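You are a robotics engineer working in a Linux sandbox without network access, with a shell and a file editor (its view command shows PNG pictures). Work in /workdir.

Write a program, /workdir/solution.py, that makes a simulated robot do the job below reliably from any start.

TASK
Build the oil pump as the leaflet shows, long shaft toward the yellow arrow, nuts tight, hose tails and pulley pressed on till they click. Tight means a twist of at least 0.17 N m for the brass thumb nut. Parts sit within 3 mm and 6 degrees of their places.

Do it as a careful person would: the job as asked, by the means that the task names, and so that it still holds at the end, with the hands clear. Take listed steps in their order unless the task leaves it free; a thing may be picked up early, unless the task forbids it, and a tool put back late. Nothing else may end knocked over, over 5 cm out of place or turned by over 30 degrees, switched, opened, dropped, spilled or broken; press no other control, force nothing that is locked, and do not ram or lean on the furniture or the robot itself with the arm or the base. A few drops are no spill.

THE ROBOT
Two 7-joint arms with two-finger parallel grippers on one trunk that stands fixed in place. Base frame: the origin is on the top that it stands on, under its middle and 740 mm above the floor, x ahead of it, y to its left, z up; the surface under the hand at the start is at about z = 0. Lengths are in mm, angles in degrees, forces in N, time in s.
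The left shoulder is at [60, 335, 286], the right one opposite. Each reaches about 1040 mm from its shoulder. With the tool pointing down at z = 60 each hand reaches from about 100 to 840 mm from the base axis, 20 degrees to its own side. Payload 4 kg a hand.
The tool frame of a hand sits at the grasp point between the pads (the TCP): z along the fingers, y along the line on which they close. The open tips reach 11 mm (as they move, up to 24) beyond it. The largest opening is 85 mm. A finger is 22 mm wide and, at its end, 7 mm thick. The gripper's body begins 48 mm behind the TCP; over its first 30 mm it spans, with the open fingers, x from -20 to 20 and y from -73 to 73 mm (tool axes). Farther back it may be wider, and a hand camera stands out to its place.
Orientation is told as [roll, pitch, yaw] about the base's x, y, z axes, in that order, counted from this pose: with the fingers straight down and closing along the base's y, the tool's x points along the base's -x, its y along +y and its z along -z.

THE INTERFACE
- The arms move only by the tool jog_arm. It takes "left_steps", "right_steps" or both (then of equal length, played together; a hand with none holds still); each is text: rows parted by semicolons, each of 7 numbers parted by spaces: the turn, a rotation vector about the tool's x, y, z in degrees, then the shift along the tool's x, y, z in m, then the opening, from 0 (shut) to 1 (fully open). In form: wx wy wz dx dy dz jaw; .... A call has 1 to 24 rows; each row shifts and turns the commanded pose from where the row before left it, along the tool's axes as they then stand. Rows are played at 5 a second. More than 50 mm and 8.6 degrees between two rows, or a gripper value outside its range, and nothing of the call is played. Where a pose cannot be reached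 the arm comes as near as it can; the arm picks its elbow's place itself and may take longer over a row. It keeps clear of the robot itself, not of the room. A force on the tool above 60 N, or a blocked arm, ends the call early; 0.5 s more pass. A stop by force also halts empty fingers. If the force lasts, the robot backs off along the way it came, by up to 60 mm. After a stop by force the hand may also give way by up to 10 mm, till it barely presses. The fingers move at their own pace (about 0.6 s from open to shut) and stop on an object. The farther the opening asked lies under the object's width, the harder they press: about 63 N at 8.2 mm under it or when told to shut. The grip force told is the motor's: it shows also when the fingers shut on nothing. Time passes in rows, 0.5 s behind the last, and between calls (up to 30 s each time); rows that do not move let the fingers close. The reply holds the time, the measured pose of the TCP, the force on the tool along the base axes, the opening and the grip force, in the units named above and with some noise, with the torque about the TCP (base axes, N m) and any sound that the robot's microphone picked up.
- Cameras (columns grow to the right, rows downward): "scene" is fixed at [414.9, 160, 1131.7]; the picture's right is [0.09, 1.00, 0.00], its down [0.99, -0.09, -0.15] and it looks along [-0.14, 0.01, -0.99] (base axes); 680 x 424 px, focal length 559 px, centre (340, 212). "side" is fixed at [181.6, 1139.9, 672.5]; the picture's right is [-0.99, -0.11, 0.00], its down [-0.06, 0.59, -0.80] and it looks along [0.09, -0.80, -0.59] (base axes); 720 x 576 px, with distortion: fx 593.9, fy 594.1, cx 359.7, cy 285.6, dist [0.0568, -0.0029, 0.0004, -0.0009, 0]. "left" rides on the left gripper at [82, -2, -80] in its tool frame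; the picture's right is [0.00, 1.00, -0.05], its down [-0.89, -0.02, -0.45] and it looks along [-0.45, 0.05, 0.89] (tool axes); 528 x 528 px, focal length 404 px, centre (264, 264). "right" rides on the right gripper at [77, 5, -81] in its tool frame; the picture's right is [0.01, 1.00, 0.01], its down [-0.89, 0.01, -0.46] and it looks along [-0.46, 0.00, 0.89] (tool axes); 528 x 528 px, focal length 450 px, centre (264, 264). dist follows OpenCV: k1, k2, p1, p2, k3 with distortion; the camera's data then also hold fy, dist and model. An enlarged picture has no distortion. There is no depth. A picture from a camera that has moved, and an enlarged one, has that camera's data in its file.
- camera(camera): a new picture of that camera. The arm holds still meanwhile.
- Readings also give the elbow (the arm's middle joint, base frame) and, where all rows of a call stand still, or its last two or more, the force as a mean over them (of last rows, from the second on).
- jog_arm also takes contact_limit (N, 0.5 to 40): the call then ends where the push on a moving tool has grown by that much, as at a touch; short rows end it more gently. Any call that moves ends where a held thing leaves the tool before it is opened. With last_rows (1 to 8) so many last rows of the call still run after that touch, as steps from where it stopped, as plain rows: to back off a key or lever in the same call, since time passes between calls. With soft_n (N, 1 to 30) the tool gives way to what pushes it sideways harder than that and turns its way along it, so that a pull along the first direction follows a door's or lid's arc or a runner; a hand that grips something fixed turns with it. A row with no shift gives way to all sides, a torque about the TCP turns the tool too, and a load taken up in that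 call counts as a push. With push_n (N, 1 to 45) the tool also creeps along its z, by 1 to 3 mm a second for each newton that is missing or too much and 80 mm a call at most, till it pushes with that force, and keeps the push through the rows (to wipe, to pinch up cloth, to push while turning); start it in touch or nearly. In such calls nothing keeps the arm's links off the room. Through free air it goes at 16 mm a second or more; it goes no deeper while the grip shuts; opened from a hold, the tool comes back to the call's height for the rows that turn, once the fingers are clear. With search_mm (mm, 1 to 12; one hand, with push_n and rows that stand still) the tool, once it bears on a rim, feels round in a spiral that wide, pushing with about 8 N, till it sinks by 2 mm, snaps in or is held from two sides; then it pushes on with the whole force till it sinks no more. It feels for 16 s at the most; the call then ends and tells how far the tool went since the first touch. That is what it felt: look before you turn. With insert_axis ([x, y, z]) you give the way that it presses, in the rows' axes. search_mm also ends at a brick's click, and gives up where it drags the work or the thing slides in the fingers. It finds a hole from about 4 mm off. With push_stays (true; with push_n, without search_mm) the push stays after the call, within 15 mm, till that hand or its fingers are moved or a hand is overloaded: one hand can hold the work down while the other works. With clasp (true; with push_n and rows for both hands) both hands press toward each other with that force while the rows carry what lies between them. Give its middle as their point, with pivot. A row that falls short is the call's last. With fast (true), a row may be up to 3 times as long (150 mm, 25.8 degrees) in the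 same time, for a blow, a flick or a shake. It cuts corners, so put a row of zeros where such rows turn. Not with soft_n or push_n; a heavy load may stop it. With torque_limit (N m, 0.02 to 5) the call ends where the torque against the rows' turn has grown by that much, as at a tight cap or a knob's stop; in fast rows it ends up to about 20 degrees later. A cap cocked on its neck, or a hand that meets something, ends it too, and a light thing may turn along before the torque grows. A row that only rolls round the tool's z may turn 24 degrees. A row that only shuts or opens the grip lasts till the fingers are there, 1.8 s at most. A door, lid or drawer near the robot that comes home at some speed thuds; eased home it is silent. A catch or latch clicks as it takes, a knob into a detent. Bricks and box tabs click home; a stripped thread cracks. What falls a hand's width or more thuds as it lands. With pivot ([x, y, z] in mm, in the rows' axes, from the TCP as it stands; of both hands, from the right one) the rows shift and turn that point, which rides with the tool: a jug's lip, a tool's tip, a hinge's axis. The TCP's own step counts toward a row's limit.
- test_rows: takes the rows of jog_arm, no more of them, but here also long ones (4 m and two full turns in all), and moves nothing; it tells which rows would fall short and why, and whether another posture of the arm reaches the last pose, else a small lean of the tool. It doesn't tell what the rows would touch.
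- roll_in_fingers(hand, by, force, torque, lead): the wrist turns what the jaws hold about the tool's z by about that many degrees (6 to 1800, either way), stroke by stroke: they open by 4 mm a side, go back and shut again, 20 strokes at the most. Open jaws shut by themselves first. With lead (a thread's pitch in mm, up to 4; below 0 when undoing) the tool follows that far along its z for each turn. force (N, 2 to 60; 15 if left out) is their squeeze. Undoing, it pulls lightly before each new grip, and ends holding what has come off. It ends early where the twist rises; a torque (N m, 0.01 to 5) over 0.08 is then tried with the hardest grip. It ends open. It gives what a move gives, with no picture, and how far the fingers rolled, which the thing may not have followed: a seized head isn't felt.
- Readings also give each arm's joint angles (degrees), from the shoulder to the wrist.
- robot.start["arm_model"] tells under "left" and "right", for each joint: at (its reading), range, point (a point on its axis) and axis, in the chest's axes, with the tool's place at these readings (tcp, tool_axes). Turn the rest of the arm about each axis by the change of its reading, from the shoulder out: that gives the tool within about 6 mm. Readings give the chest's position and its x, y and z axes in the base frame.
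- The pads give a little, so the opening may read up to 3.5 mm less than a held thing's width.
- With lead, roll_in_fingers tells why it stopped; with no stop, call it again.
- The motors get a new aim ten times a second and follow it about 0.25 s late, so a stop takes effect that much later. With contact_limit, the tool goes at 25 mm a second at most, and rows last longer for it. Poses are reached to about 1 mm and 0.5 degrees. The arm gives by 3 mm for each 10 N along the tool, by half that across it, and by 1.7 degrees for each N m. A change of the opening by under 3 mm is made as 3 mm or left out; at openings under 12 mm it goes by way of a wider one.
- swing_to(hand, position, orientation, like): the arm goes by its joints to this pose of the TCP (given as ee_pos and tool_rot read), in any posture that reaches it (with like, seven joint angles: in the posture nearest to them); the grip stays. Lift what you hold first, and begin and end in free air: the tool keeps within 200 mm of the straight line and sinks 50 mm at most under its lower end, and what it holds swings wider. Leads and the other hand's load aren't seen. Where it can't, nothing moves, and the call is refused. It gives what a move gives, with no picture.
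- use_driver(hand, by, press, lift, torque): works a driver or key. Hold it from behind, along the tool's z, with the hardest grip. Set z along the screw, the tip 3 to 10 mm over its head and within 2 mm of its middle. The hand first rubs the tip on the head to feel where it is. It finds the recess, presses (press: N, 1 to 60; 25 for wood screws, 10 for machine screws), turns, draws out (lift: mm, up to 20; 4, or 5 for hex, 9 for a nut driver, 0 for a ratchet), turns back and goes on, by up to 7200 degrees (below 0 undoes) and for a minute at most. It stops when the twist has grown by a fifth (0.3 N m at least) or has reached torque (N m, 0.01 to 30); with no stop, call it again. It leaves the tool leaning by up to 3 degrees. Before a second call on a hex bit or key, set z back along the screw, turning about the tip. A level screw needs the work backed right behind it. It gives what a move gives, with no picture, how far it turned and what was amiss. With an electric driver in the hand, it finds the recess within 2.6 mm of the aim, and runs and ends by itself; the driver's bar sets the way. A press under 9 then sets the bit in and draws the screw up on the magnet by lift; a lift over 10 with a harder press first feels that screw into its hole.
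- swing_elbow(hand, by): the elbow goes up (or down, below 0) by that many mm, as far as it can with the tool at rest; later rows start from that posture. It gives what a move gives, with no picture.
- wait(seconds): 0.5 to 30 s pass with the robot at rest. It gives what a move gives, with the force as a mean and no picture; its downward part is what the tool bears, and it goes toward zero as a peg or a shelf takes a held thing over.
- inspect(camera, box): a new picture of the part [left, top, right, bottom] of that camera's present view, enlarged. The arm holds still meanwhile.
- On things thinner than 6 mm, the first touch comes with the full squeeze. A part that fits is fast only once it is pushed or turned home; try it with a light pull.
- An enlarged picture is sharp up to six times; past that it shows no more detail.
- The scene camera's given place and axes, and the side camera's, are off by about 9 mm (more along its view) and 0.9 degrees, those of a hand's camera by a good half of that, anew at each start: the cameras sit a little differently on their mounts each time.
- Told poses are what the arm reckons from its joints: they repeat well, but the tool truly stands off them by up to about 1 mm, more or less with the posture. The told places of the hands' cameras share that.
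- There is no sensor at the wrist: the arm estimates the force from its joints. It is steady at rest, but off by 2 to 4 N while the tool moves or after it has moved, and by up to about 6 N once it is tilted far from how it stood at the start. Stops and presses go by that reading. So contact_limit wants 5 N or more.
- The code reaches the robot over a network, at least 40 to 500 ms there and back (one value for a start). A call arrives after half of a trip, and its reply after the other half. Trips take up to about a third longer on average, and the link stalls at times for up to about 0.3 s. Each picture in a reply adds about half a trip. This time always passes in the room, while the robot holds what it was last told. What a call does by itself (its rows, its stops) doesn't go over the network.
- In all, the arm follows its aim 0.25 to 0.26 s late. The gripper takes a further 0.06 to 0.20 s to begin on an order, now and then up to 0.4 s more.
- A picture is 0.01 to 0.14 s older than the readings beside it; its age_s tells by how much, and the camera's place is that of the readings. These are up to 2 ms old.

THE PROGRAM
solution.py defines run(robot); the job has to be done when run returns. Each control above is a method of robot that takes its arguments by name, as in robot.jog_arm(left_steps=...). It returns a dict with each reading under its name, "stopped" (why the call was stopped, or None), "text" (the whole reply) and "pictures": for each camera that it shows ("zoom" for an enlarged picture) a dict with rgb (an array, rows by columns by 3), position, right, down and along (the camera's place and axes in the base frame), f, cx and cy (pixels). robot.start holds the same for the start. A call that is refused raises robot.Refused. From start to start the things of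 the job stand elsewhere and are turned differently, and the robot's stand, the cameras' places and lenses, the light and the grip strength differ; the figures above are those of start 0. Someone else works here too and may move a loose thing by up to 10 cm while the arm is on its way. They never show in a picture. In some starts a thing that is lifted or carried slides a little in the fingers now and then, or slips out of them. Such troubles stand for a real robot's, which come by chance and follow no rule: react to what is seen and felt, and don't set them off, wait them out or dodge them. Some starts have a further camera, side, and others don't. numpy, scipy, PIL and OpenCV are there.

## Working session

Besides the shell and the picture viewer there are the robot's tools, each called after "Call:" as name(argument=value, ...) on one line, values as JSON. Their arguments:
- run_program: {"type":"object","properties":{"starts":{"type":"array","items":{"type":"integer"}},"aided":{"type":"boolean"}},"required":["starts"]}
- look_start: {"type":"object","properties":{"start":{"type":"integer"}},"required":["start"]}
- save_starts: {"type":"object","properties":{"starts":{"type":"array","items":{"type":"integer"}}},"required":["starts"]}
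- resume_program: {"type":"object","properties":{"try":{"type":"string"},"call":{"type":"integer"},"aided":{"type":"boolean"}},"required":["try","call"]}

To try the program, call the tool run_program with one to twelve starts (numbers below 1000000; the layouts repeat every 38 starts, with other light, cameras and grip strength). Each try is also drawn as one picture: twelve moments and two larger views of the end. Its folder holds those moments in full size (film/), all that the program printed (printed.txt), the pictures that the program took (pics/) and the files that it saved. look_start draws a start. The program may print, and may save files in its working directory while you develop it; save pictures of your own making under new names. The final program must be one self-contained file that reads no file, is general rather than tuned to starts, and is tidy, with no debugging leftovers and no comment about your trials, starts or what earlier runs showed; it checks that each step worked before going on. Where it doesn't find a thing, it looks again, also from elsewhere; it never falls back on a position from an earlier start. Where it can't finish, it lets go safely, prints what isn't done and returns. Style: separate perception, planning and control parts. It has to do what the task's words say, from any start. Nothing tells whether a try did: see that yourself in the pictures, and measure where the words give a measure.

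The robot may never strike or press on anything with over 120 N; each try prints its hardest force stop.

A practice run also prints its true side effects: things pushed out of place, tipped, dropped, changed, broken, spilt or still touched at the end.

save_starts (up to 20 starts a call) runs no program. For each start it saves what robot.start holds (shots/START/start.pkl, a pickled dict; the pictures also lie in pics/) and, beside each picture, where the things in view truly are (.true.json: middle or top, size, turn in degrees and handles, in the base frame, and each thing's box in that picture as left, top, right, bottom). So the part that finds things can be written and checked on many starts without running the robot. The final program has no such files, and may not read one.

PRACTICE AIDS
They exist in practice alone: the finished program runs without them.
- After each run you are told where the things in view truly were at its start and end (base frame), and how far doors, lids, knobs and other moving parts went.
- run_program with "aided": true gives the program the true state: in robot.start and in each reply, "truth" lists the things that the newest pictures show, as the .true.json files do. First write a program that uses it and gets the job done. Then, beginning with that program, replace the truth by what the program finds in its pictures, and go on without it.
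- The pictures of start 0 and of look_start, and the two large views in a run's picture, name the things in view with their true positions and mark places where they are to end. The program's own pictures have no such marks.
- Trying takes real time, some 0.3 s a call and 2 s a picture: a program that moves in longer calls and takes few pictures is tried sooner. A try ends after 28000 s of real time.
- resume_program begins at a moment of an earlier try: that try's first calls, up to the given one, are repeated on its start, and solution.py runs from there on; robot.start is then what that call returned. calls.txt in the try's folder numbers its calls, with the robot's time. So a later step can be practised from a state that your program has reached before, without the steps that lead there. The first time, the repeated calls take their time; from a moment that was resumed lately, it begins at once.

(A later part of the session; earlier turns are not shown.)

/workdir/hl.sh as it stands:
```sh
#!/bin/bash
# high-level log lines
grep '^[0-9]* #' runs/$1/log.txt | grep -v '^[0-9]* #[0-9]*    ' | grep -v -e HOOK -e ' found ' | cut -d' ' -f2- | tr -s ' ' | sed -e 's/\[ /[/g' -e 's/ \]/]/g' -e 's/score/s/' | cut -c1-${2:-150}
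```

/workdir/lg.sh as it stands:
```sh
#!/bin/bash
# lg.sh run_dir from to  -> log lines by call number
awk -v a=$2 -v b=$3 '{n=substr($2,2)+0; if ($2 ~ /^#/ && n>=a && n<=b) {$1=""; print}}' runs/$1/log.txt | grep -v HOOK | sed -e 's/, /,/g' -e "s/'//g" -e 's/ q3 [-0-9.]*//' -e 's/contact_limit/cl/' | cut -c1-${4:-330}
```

```bash
cd /workdir; grep -n "snap" runs/027_start1141/log.txt | cut -c1-60; ./hl.sh 027_start1141 170 | awk '{n=substr($1,2)+0; if (n>=555) print}'; ./lg.sh 027_start1141 688 712 220
```

```text
663:2949 #621    jog_ l 2  t 1551.6 [274.9, 90.0, 92.1] [0.5
690:3047 #644    jog_ l 2  t 1606.2 [360.8, 112.5, 89.6] [1.
#586 pump [-0.03 -0.39 -0.04] s 0.671
#586 seated nut [-0.02 0.06 1.19] [-0.3 -0.1 -0.01] s 0.786
#586 ===== hose tail (0, 32)
#586 chosen right cost 121.253 direct False open 26.133 width 12.133 tilt 6.258 [181.7 35.37 4.43]
#588 recognise hose tail -> hose tail [0.13 -0.69 -0.] ang 0.256 tilt 96.05 s 0.777
#592 held False [0.32 -0.76 -0.02] [0.01 0.02 -0.06] s 0.689
#593 put down
#598 held True [-0.03 0.21 -0.02] [-0.03 -0.04 -0.06] s 0.743
#602 chosen left cost 90.428 direct True open 26.133 width 12.133 tilt 51.0 [490. -330. 4.47]
#607 recognise hose tail -> hose tail [-0.93 -3.01 -0.] ang 0.972 tilt 96.923 s 0.735
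#611 held False [0.55 0.34 -1.4] [0.39 -0.51 -0.47] s 0.668
#614 held True [0.23 0.3 0.15] [0.07 -0. -0.06] s 0.675
#616 pump [-0.1 -0.19 1.32] s 0.559
#622 lowered True [0.05 32.27 22.16]
#625 pump [-0.01 -0.14 -0.12] s 0.58
#625 seated hose tail [-0.04 0.08 0.11] [-0.17 -0.14 -0.24] s 0.741
#625 ===== hose tail (0, -32)
#625 chosen left cost 197.801 direct True open 26.133 width 12.133 tilt 35.883 [460.7 -128.78 4.88]
#630 recognise hose tail -> hose tail [-0.65 -1.72 -0.] ang 0.797 tilt 96.466 s 0.766
#634 held False [0.34 -0.05 -1.48] [0.21 -0.98 -0.58] s 0.678
#637 held True [-0.38 0.17 -0.27] [-0.1 0.01 0.18] s 0.61
#639 pump [0.12 0.19 1.92] s 0.708
#645 lowered True [-0.5 -31.57 22.34]
#648 pump [0.06 0.16 0.14] s 0.641
#648 seated hose tail [0.01 -0.06 0.08] [0.13 -0.05 0.06] s 0.726
#648 ===== pulley (18, 0)
#648 chosen right cost 68.188 direct True open 59.145 width 45.145 tilt 30.0 [150.84 -84.8 5.38]
#653 recognise pulley -> pulley [-1.06 -1.22 0.05] ang 0.041 tilt 0.002 s 0.908
#657 held False [0.52 0.13 -1.54] [0. 0.11 0.05] s 0.726
#657 held False [1.01 0.21 -1.8] [0.01 0.11 0.06] s 0.723
#660 PRINT Trying again: the belt pulley slipped out of the fingers.
#669 chosen right cost 15.824 direct True open 59.145 width 45.145 tilt 0.0 [225.54 43.79 4.14]
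#671 recognise pulley -> pulley [-0.18 0.12 -0.03] ang 0.053 tilt 0.001 s 0.866
#675 held False [0.08 -0.02 0.11] [0.02 0.07 0.] s 0.709
#675 held False [-0.04 0.01 0.07] [0.02 0.07 0.] s 0.708
#678 held True [0.08 0.15 0.09] [0.07 -0.01 0.01] s 0.709
#680 pump [-0.27 0.54 0.05] s 0.526
#692 lowered True [18.27 0.01 57.06]
#695 pump [0.06 -0.1 0.03] s 0.543
#695 seated pulley [-0.12 -0.09 1.49] [0.06 -0.17 0.03] s 0.777
#709 felt rise 0.62
#709 PRINT The oil pump is built.
 #688 jog_ r 2 t 1689.4 [319.4,116.5,110.3] [-1.0,0.6,-170.4] F [-0.7,-1.3,30.9] M [0.09,0.0,-0.15] o 44.4 84.1
 #689 jog_ r 2 t 1690.6 [319.3,116.5,110.1] [-1.1,0.9,-170.6] F [-0.8,-2.2,37.1] M [0.04,-0.02,-0.25] o 44.4 84.6
 #690 jog_ r 2 t 1691.9 [319.2,116.5,109.8] [-1.2,1.1,-170.6] F [-1.7,-2.4,42.0] M [0.01,-0.04,-0.23] o 44.4 84.3
 #691 jog_ r 2 t 1693.1 [318.7,116.4,105.2] [-1.2,1.2,-170.6] F [0.2,0.0,37.1] M [-0.15,-0.23,-0.23] o 43.7 76.2
 #692 jog_ r 4 t 1694.7 [318.8,116.2,105.2] [-1.2,1.2,-170.5] F [-0.2,-1.7,0.8] M [0.14,-0.06,-0.21] o 43.7 75.1
 #692 lowered True [18.27 0.01 57.06]
 #693 jog_ r 1 t 1696.1 [318.8,116.2,105.1] [-1.2,1.2,-170.5] F [-0.2,-1.6,0.5] M [0.13,-0.07,-0.21] o 52.0 0.1
 #694 jog_ r 4 t 1698.0 [318.9,116.3,150.1] [-1.2,1.2,-170.5] F [-0.9,-0.8,0.0] M [0.03,-0.19,-0.09] o 52.0 0.0
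 #695 pump [ 0.06 -0.1 0.03] score 0.543
 #695 seated pulley [-0.12 -0.09 1.49] [ 0.06 -0.17 0.03] score 0.777
 #696 jog_ r 3 t 1701.0 [319.9,116.0,156.9] [-0.2,0.2,179.5] F [-0.9,-1.1,-1.0] M [0.08,-0.21,-0.19] o 0.0 70.3
 #697 jog_ r 1 t 1702.0 [319.8,116.1,157.2] [-0.2,0.2,179.5] F [-0.8,-1.2,-0.9] M [0.08,-0.19,-0.19] o 0.0 70.2
 #698 jog_ r 12 {cl: 8} t 1705.3 [319.2,116.0,125.2] [-0.2,0.1,-180.0] F [-0.9,-2.3,6.1] M [0.12,-0.03,-0.03] o 0.0 77.0
 #699 jog_ r 1 t 1706.3 [318.1,116.0,125.3] [-0.1,0.1,180.0] F [-0.2,-1.5,0.9] M [0.24,-0.06,-0.04] o 0.0 77.7
 #700 jog_ r 2 t 1707.5 [318.0,115.8,125.3] [-0.4,0.3,-180.0] F [0.1,-0.8,6.1] M [0.27,-0.06,-0.02] o 0.0 77.9
 #701 jog_ r 2 t 1708.7 [317.9,115.7,125.4] [-0.6,0.4,-180.0] F [0.6,-1.3,12.1] M [0.26,-0.02,-0.03] o 0.0 78.1
 #702 jog_ r 2 t 1710.0 [317.9,115.6,125.4] [-0.8,0.6,180.0] F [1.4,-1.3,18.0] M [0.27,-0.01,-0.02] o 0.0 78.2
 #703 jog_ r 2 t 1711.2 [317.7,115.5,125.4] [-1.2,0.6,180.0] F [0.9,-0.3,24.0] M [0.29,0.02,-0.03] o 0.0 69.1
 #704 jog_ r 2 t 1712.5 [317.7,115.4,125.4] [-1.4,0.8,180.0] F [1.0,-1.0,30.2] M [0.25,0.04,-0.02] o 0.0 69.8
 #705 jog_ r 2 t 1713.7 [317.7,115.4,125.4] [-1.5,0.8,-180.0] F [-0.1,-1.8,36.7] M [0.22,0.06,-0.03] o 0.0 69.4
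 #706 jog_ r 2 t 1714.9 [317.6,115.3,125.4] [-1.7,1.0,180.0] F [0.7,-1.7,41.0] M [0.22,0.04,-0.02] o 0.0 69.5
 #707 jog_ r 2 t 1716.1 [317.6,115.2,125.4] [-1.7,1.0,180.0] F [0.0,-2.8,44.6] M [0.18,0.06,-0.02] o 0.0 77.6
 #708 jog_ r 4 t 1717.8 [316.6,115.5,125.6] [-1.7,0.9,-179.9] F [-0.2,-2.1,0.2] M [0.21,-0.03,-0.05] o 0.0 69.7
 #709 jog_ r 4 t 1719.4 [315.9,115.3,175.7] [-1.7,0.9,-180.0] F [-0.7,-1.2,-0.6] M [0.15,-0.16,-0.14] o 0.0 69.7
 #709 felt rise 0.62
 #709 PRINT The oil pump is built.
 #710 jog_ r 2 t 1721.0 [315.5,114.5,261.7] [-1.7,0.9,-179.9] F [-0.5,-0.7,-1.2] M [0.05,-0.11,0.04] o 0.0 69.6
 #711 swin r 1 {position: [440.1,-330.0,370.0],orientation: [0.0,0.0,100.0],like: [-0.2,9.1,0.0,84.9,-0.0,86.0,-79.8]} t 1724.8 [439.7,-329.9,369.4] [-0.3,0.0,99.9] F [0.7,-1.3,-1.1] M [0.27,0.0,-0.03] o 0.0 69.6
 #712 jog_ r 3 t 1726.3 [439.7,-329.9,369.3] [-0.2,0.0,100.0] F [0.6,-1.3,-1.2] M [0.27,0.0,-0.05] o 0.0 69.8
```

```bash
cat /tmp/bash_jobs.1000/11839584d453/stdout | tail -60; cat /tmp/bash_jobs.1000/11839584d453/rc; cd /workdir; ls; ls runs | tail -30; wc -l src/*.py
```

```text
027_start1141 calls 712 Fmax 45 q3 38 snaps 2 nuts ['...........sT0.28T0.28', '...........sT0.28T0.28', '...........sT0.28T0.28', '...........sT0.28T0.28']
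   odd [(355, 'stopped in row 6 (left hand): the held thing left the tool; the comman'), (659, 'stopped in row 9 (right hand): the held thing left the tool; the comma')]
   #356 brass thumb nut slipped out of the fingers. | #593 put down | #660 belt pulley slipped out of the fingers.
   felt ['-0.1', '0.0', '-0.0', '-0.2', '0.6'] low []
027_start1144 calls 645 Fmax 41 q3 40 snaps 3 nuts ['..........sT0.28T0.28', '..........sT0.28T0.28', '..........sT0.28T0.28', '..........sT0.28T0.28']
   odd []
   #81 bronze bush was not gripped. | #580 put down
   felt ['0.0', '0.0', '0.1', '-0.1'] low []
027_start1150 calls 695 Fmax 49 q3 40 snaps 3 nuts ['........sT0.28T0.28', '.........sT0.28T0.28', '.........sT0.28T0.28', '.........sT0.28T0.28']
   odd []
   #258 pump cover had been mistaken. | #283 put down | #494 put down | #516 brass thumb nut was not gripped. | #628 put down
   felt ['-0.0', '-0.2', '-0.2', '0.0'] low [(164, 'held True', 0.407)]
027_start1158 calls 725 Fmax 46 q3 41 snaps 3 nuts ['...........sT0.28xsT0.28T0.28', '...........sT0.28T0.28', '...........sT0.28T0.28', '...........sT0.28T0.28']
   odd []
   #222 lowered False [-0.94 -0.53 2.66] | #280 pump cover had been mistaken. | #395 lowered False [-50.46 -33.74 39.01] | #613 put down | #662 put down
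   felt ['0.0', '-0.1', '0.0', '-0.1'] low [(713, 'pump', 0.329), (724, 'pump', 0.385)]
027_start1159 calls 686 Fmax 34 q3 39 snaps 3 nuts ['.............sT0.28T0.28', '..........sT0.28T0.28', '...........sT0.28T0.28', '..........sT0.28T0.28']
   odd []
   #514 brass thumb nut was not gripped. | #620 put down | #639 REFUSED swing_to it found no way there; nothing
   felt ['-0.2', '-0.1', '-0.2', '-0.2'] low []
build.py
calls.pkl
core.py
dev
ed.py
hl.sh
lg.sh
log.txt
m.py
mont.py
pics
runs
shots
solution.py
src
src_025_026
start0
truthlib.py
v
025_start1028
025_start1031
025_start1037
025_start1050
025_start1055
025_start1056
025_start1057
025_start1058
025_start1059
025_start1060
025_start1061
025_start1062
026_start82
026_start85
026_start88
026_start91
026_start96
026_start99
027_start1141
027_start1143
027_start1144
027_start1146
027_start1147
027_start1148
027_start1149
027_start1150
027_start1152
027_start1153
027_start1158
027_start1159
   119 src/00_head.py
   170 src/10_shape.py
   287 src/15_parts.py
   175 src/20_view.py
   102 src/22_bench.py
   143 src/25_fit.py
   206 src/28_measure.py
   195 src/30_detect.py
   114 src/40_kin.py
    80 src/45_path.py
   487 src/50_plan.py
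   222 src/60_arm.py
   154 src/70_cell.py
   402 src/80_job.py
  2856 totalcat: /tmp/bash_jobs.1000/11839584d453/rc: No such file or directory
```

```bash
cd /workdir; cat src/80_job.py
```

```text
# ======================================================================================
# The job
# ======================================================================================

ATTEMPTS = 14             # for each part
PRESS_FORCE = 43.0
NUT_TORQUES = ((6, 9), (0.42, 0.2))       # turns, and the twist then asked: weak pads may slip before the higher one


class Handling(Workcell):
    """Taking loose parts, and putting them down."""

    def __init__(self, robot):
        super().__init__(robot)
        self.last_seen = {}   # kind: where one went missing

    def miss(self, body, fallen=False):
        """Notes that a part is no longer where it was."""
        self.scene.loose = [other for other in self.scene.loose if np.linalg.norm(other.middle - body.middle) > 6]
        self.last_seen[body.kind] = body.middle
        if fallen:
            self.scene.upset.add(body.kind)

    def choose(self, kind, place):
        """(part, grasp) for the next part of a kind: straight to its place if that goes well, else to the bench."""
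        scene = self.scene
        if kind in self.last_seen:
            self.search(self.last_seen.pop(kind), 90, [kind], 4)
        if not any(body.kind == kind and scene.doubted(body) < 2 for body in scene.loose):
            self.search(scene.pump.middle, 500, [kind], 12)
        planners = [GraspPlanner(scene, self.ready_arms, body, place) for body in scene.loose if body.kind == kind]
        options = []
        for direct, planner in itertools.product((True, False), planners):
            body = planner.moving
            in_the_way = body.skin[:, 2].min() > scene.pump.pose[2, 3] - 15
            extra = 70 * scene.doubted(body) - 200 * in_the_way + 70 * (not direct)
            if all(cost > extra + 50 * (not direct) for cost, _, _ in options):
                grasp = planner.grasp(body, planner.seat_goals if direct else planner.bench_goals)
                options.append((grasp.cost + extra, body, grasp))
        cost, body, grasp = min(options, key=rating, default=(np.inf, None, None))
        if np.isinf(cost):
            for planner in planners:
                self.miss(planner.moving)
                self.drag_free(planner.moving)
            raise Setback(f"no {PARTS[kind].name} was {'within reach' if planners else 'found'}")
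        return body, grasp

    def toucher(self, points, loose=None):
        """(tool pose, arm) for laying shut fingers on one of these points; the pose is None if no hand can."""
        options = [(*plan_touch(self.scene, arm, points, 0, loose), arm) for arm in self.ready_arms]
        return min(options, key=lambda option: option[0] - 12 * (option[2] is self.last_used))[1:]

    def drag_free(self, body):
        """Draws a part that the fingers cannot get round toward the open, under their tips."""
        tops, step = plan_drag(self.scene, body)
        tool, arm = self.toucher(tops, body)
        if tool is not None:
            arm.jaw = 0.0
            self.go(arm, shifted(tool, 40 * Z))
            arm.grip(0)
            arm.approach(shifted(tool, -2 * Z), 3, 6)
            arm.play([bearing_down(arm.kinematics, shifted(arm.pose, share * step), 2)
                      for share in np.linspace(0, 1, 10)], contact_limit=15)
            arm.rise(60)
            self.scene.upset.add(body.kind)

    def take(self, body, grasp):
        """Looks at a part from close by, grips it and lifts it."""
        scene, arm = self.scene, grasp.arm
        arm.jaw, bench = grasp.opening, scene.bench
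        arm.shunned.append(grasp.tool)
        self.go(arm, hovering(grasp.tool))
        expected = grasp.body.at(shifted(grasp.body.pose, (scene.bench - bench) * Z))
        others = scene.bodies(body)
        view = arm.close_up(expected.middle, expected.reach + (25 if body.kind in GEARS else 14))
        seen = recognise(expected, view, others)
        if seen.score < (0.27 if scene.doubted(body) else 0.42):
            scene.doubts.append(body.middle)
            self.miss(body)
            raise Setback(f"the {PARTS[body.kind].name} was not where it had been")
        scene.loose[scene.loose.index(body)] = seen
        if seen.kind != body.kind or gap(seen.pose, expected.pose)[1] > 45:
            arm.shunned.pop()
            seen.lead = 0.3
            raise Setback(f"the {PARTS[body.kind].name} had been mistaken")
        tool = carried_over(grasp.tool, grasp.body, seen)
        arm.approach(tool @ pose(-55 * Z), 20, 12)
        arm.approach(tool, 5, 9)
        if gap(arm.pose, tool)[0] < 3:
            arm.grip(0)
        if not 0.52 * grasp.width < arm.opening < grasp.width + 3:
            arm.grip(grasp.opening)
            arm.move(hovering(tool), 20)
            scene.doubts.append(seen.middle)
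            self.miss(seen, fallen=True)
            raise Setback(f"the {PARTS[body.kind].name} was not gripped")
        arm.shunned.pop()
        scene.loose.remove(seen)
        view, others = arm.look(seen.middle, seen.reach + 4), others + [arm.fingers()]
        held, bias = measure_held(seen, view, others, arm.pose), pose()
        if is_upright(seen):
            standing = measure_loose(seen, [view], others)
            held = measure_held(standing, view, others, arm.pose)
            if max(gap(held.pose, standing.pose)) < 3:
                bias = inverse(held.pose) @ standing.pose
        arm.load = Load(held.at(inverse(arm.pose) @ held.pose), bias, arm.opening)
        arm.move(shifted(arm.pose, 25 * Z), 6)

    def check_load(self, arm):
        """Measures how the part now sits in the fingers.  Tells whether that could be seen."""
        body = arm.load.body.at(arm.pose @ arm.load.body.pose)
        view = arm.look(body.middle, body.reach + 8)
        seen = measure_carried(body, view, [self.scene.pump, arm.fingers()], arm.pose)
        if seen.score > 0.3:
            arm.load.body = seen.at(inverse(arm.pose) @ seen.pose)
        return seen.score > 0.3

    def destination(self, arm, place, on_bench=False):
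        """Where the part in the hand is best put, on its seat or on the bench; None if it cannot be."""
        held = arm.held()
        planner = GraspPlanner(self.scene, self.ready_arms, held, place)
        goals = planner.bench_goals if on_bench else planner.seat_goals
        return planner.destination(arm, held, arm.pose, arm.opening, goals)[1]

    def put_down(self, arm, place):
        """Sets the part on the bench where it can best be taken again."""
        goal = self.destination(arm, place, on_bench=True)
        if goal is None:
            raise Setback(f"there was no room to put the {PARTS[arm.load.body.kind].name} down")
        arm.shunned.append(goal.pose @ inverse(arm.load.pose))
        self.go(arm, shifted(goal.pose, 25 * Z) @ inverse(arm.load.pose))
        self.check_load(arm)
        tool = goal.pose @ inverse(arm.load.pose)
        arm.approach(shifted(tool, 12 * Z), 5, 9)
        arm.approach(shifted(tool, -2.5 * Z), 2, 6)
        self.scene.loose.append(goal)
        arm.let_go()

    def fetch(self, kind, place):
        """(arm, goal) once a part of this kind is in a hand in such a way that it can go to its place."""
        for _ in range(4):
            for arm in self.ready_arms:
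                if arm.load:
                    self.put_down(arm, place)
            body, grasp = self.choose(kind, place)
            self.take(body, grasp)
            goal = self.destination(grasp.arm, place) if grasp.direct else None
            if goal:
                return grasp.arm, goal
        raise Setback(f"no hand could bring the {PARTS[kind].name} to its place")


class Assembly(Handling):
    """Fitting the parts to the pump, one after the other."""

    def build(self):
        self.get_ready()
        self.search(self.scene.pump.middle, 500, list(PARTS), 9)
        for kind, part in PARTS.items():
            for place in part.places:
                self.fit(kind, place)

    def fit(self, kind, place):
        """Fetches a part and puts it in, as often as it takes."""
        scene, yaw, trouble = self.scene, None, None
        for _ in range(ATTEMPTS):
            try:
                felt_home = False
                if yaw is None:
                    arm, goal = self.fetch(kind, place)
                    yaw, felt_home = self.insert(arm, place, goal)
                if self.make_sure(arm, kind, place, yaw, felt_home):
                    return
                yaw = None
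                raise Setback(f"the {PARTS[kind].name} did not go home")
            except (Setback, self.robot.Refused) as setback:
                trouble = setback
                print(f"Trying again: {setback}.")
                if isinstance(setback, Dropped):
                    self.miss(setback.body, fallen=True)
                    if np.linalg.norm(scene.pump.local(setback.body.pose[:3, 3])[:2] - place) < 8:
                        arm, yaw = self.last_used, scene.yaw_of(setback.body)
        raise trouble

    def make_sure(self, arm, kind, place, yaw, felt_home):
        """Tells by sight and touch whether the part is home, after driving it there if need be."""
        scene, home = self.scene, PARTS[kind].home
        seen = self.examine(arm, kind, place, yaw)
        if seen and angle_between(seen.axis, Z) > 7:
            scene.loose.append(seen)
            return False
        rise = np.inf if seen is None else scene.pump.local(seen.pose[:3, 3])[2] - home
        if not (felt_home and rise < 2):
            rise = self.drive_home(kind, place, yaw, seen, felt_home)
        if abs(rise) < 2:
            scene.build_in(kind, place, seen or scene.seat(kind, place, yaw=yaw))
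        elif rise > 0 and seen:
            scene.loose.append(scene.seat(kind, place, home + rise, yaw))
        else:
            self.miss(scene.seat(kind, place), fallen=True)
        return abs(rise) < 2

    def insert(self, arm, place, goal):
        """Puts the part in the hand into its place and lets go.  Gives its turn, and whether it was felt to go home."""
        scene, kind, part = self.scene, goal.kind, PARTS[goal.kind]
        for attempt in range(3):
            yaw = scene.yaw_of(goal)
            if kind == "short gear":
                driving = heading(scene.fitted["long gear", SHAFTS[0]][:, 0])
                yaw += wrap(TOOTH_PITCH / 2 - driving - yaw, TOOTH_PITCH)

            def tool_at(height):
                return scene.seat(kind, place, height, yaw).pose @ inverse(arm.load.pose)

            self.go(arm, tool_at(part.mouth + 22), 100)
            if not self.check_load(arm):
                arm.shunned.append(tool_at(part.release))
            elif max(gap(tool_at(part.mouth + 22), arm.pose)) < 4 or self.still_fits(arm, place, yaw):
                arm.move(tool_at(part.mouth + 8), 8)
                around = scene.pump.world((*place, min(part.mouth, COVER_TOP)))
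                view = arm.close_up(around, 50 if goal.reach < 60 else 100)
                scene.anchor(measure_pump(scene.pump, view, [arm.held()]).pose)
                arm.approach(tool_at(part.mouth + 3), 5, 10)
                clicks = arm.clicks
                if self.lower_in(arm, part, tool_at, attempt):
                    if part.fit == "thread":
                        return yaw, self.run_down(arm, place)
                    arm.let_go()
                    return yaw, part.fit == "loose" or part.fit == "snap" and arm.clicks > clicks
                arm.shunned.append(tool_at(part.release))
                arm.move(raised(arm.pose, tool_at(part.mouth + 22)[2, 3]), 8)
            goal = self.destination(arm, place)
            if goal is None:
                break
        raise Setback(f"the {part.name} did not go in")

    def still_fits(self, arm, place, yaw):
        """Whether a part that has slid in the fingers can still be seated with this turn."""
        held = arm.held()
        planner = GraspPlanner(self.scene, self.ready_arms, held, place)
        tool = self.scene.seat(held.kind, place, planner.part.release, yaw).pose @ inverse(arm.load.pose)
        return bool(planner.seat_goals(held, arm.pose)) and np.isfinite(planner.release_cost(arm, tool, arm.opening))

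    def lower_in(self, arm, part, tool_at, attempt):
        """Lowers the part into what guides it, feeling for the way.  Tells whether it is in far enough to let go."""
        clicks = arm.clicks

        def height():
            return self.scene.pump.local(arm.held().pose[:3, 3])[2]

        def pressed():
            return arm.clicks > clicks or height() < part.release + (0.3 if part.fit == "tight" else -3)

        low_enough = {"loose": part.home + 1.5, "thread": part.mouth - 2.5}.get(part.fit, part.mouth - 3)
        arm.approach(tool_at(part.release - 1.5), 3, 8)
        for radius in (2.5, 4, 5.5):
            if height() < low_enough or part.fit != "loose" and radius > 2.5 and height() < part.mouth - 0.7:
                break
            arm.wiggle(arm.held().middle, radius, {TOOTH_PITCH: 20, 180: 2, 360: 2}.get(part.period, 0))
            arm.approach(shifted(arm.pose, Z * (part.release - 1.5 - height())), 3, 8)
        if part.fit in ("tight", "snap"):
            arm.press(PRESS_FORCE if height() < part.mouth + 0.5 + attempt else 15, pressed)
        if part.fit == "tight":
            low_enough = (part.mouth + part.release) / 2
        return height() < low_enough + 0.5 + attempt

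    def run_down(self, arm, place):
        """Starts the nut in the fingers on its stud, screws it down and leaves it.  Tells whether it came tight."""
        centre, start = arm.held().middle, arm.pose
        forward = plan_stroke(self.scene, arm, start)[1]
        arm.play([bearing_down(arm.kinematics, spun(start, centre, -angle), 2)
                  for angle in np.arange(0, min(forward, 190) + 1, 8)])
        arm.relax()
        arm.load = None
        return self.tighten(arm, place)

    def tighten(self, arm, place):
        """Turns the nut between the fingers, stroke by stroke, until the twist rises three times running."""
        pump, width, tight = self.scene.pump, 25 * self.scene.pump.scale, False
        arm.grip(width + 8)
        arm.move(pose(pump.world((*place, COVER_TOP + 12)) + fingertip(width) * Z,
                      turn_onto(arm.aim[:3, 2], -Z) @ arm.aim[:3, :3]), 5)
        back, forward = plan_stroke(self.scene, arm, arm.aim)
        stroke = np.clip(forward - back - 20, 40, 200)
        arm.roll(max(back, (back + forward - stroke) / 2 - 10))
        for turns in np.arange(0, 11, stroke / 360):
            torque, begin = float(np.interp(turns, *NUT_TORQUES)), arm.aim
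            arm.grip(0)
            if not arm.roll(stroke, torque_limit=torque):
                tight = not any(arm.roll(12, 2, torque_limit=min(torque, 0.28)) for _ in range(2))
            arm.grip(width + 8)
            if tight:
                break
            arm.roll(20 - (heading((inverse(begin) @ arm.aim)[:, 0]) + 20) % 360)
            if max(gap(arm.aim, begin)) > 0.5:
                arm.move(begin)
        arm.rise(45)
        return tight

    def examine(self, arm, kind, place, yaw):
        """The part as it is seen at its place, or None.  A second look is taken from another side."""
        scene = self.scene
        for look in range(2):
            seat = scene.seat(kind, place, yaw=yaw)
            if look or arm is not self.last_used or gap(arm.pose, seat.pose)[0] > 200:
                arm.jaw = 40.0
                self.go(arm, max(calibration_poses(scene, arm.kinematics, 70), key=lambda tool: gap(tool, arm.pose)[1]))
            view = arm.close_up(seat.middle, max(seat.reach + 15, 50))
            scene.anchor(measure_pump(scene.pump, view, [seat]).pose)
            others = [scene.pump.at(shifted(scene.pump.pose, -Z))]
            seen = measure_seated(scene.seat(kind, place, yaw=yaw), view, others)
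            if (seen.score > 0.33 and (look or len(visible_edges(seen, view, others)) > 55)
                    and (kind != "bush" or is_bronze(view, seen.world(circle(8.2, 13.9))))):
                return seen
        return None

    def drive_home(self, kind, place, yaw, seen, felt_home):
        """Presses or screws a part home.  Gives how far above home it is then felt; below it if it is not there."""
        scene, part = self.scene, PARTS[kind]
        if kind == "bush" and seen is None:
            return -np.inf
        force = PRESS_FORCE if part.fit in ("tight", "snap") else 22
        rise = max(self.press_on(scene.seat(kind, place, yaw=yaw), crown, force) for crown in part.crowns)
        if part.fit == "thread" and rise > -2 and (rise > 2 or not felt_home):
            self.tighten_anew(scene.seat(kind, place, part.home + rise), place)
            rise = self.press_on(scene.seat(kind, place), part.crowns[0], force)
        return rise

    def press_on(self, seat, crown, force):
        """Presses on a point of a part's top with shut fingers.  Gives how far above home that point then is."""
        scene, part, pump = self.scene, PARTS[seat.kind], self.scene.pump
        tool, arm = self.toucher([seat.world(crown)])
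        if tool is None:
            raise Setback(f"no hand could press on the {part.name}")
        arm.jaw = 0.0
        self.go(arm, shifted(tool, (part.mouth - part.home + 20) * Z), 100)
        tool = scene.pump.pose @ inverse(pump.pose) @ tool
        arm.grip(0)
        clicks = arm.clicks

        def rise():
            return (arm.pose[2, 3] - tool[2, 3]) / pump.scale

        arm.approach(shifted(tool, -3 * Z), 3, 8)
        if rise() > -2.5:
            arm.press(force, lambda: arm.clicks > clicks or rise() < (-3 if part.fit == "snap" else 0.3))
        felt = rise()
        arm.rise(50)
        return felt

    def tighten_anew(self, nut, place):
        """Backs a nut off a little, so that its thread can catch, and screws it down again."""
        scene = self.scene
        planner = GraspPlanner(scene, self.ready_arms, nut, place)
        grasp, pump = planner.grasp(nut, planner.seat_goals), scene.pump
        if np.isinf(grasp.cost):
            raise Setback("no hand could reach the nut")
        arm = grasp.arm
        goal = planner.destination(arm, nut, grasp.tool, grasp.width, planner.seat_goals)[1]
        tool = pose(nut.pose[:3, 3], goal.pose[:3, :3]) @ inverse(nut.pose) @ grasp.tool
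        arm.jaw = grasp.width + 8
        self.go(arm, shifted(tool, 50 * Z), 100)
        if not arm.approach(scene.pump.pose @ inverse(pump.pose) @ tool, 5, 9):
            arm.rise(50)
            raise Setback("the fingers did not get round the nut")
        back, forward = plan_stroke(scene, arm, arm.aim)
        arm.roll(forward)
        arm.grip(0)
        arm.roll(back - forward)
        if not self.tighten(arm, place):
            raise Setback("the nut did not come tight")

    def unfinished(self):
        fitted = self.scene.fitted if self.scene else {}
        return [part.name for kind, part in PARTS.items() for place in part.places if (kind, place) not in fitted]

    def clear_hands(self):
        """Puts down what is still held, and takes the hands away from the work."""
        for arm in self.ready_arms:
            for _ in range(3):
                if arm.load:
                    with contextlib.suppress(Setback):
                        self.put_down(arm, PARTS[arm.load.body.kind].places[0])
            if arm.load:
                with contextlib.suppress(Setback):
                    arm.approach(resting(arm.held(), self.scene.bench).pose @ inverse(arm.load.pose), 5, 7)
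                    arm.let_go()
        if self.last_used:
            idle = self.other(self.last_used)
            busy = swept_spheres(idle.kinematics, [idle.joints])
            self.last_used.travel(plan_parking(self.scene, self.last_used, busy))


def run(robot):
    job = Assembly(robot)
    try:
        job.build()
        print("The oil pump is built.")
    except (Setback, robot.Refused) as trouble:
        print(f"Stopped: {trouble}. Not fitted: {', '.join(job.unfinished())}.")
    with contextlib.suppress(Setback, robot.Refused):
        job.clear_hands()
```

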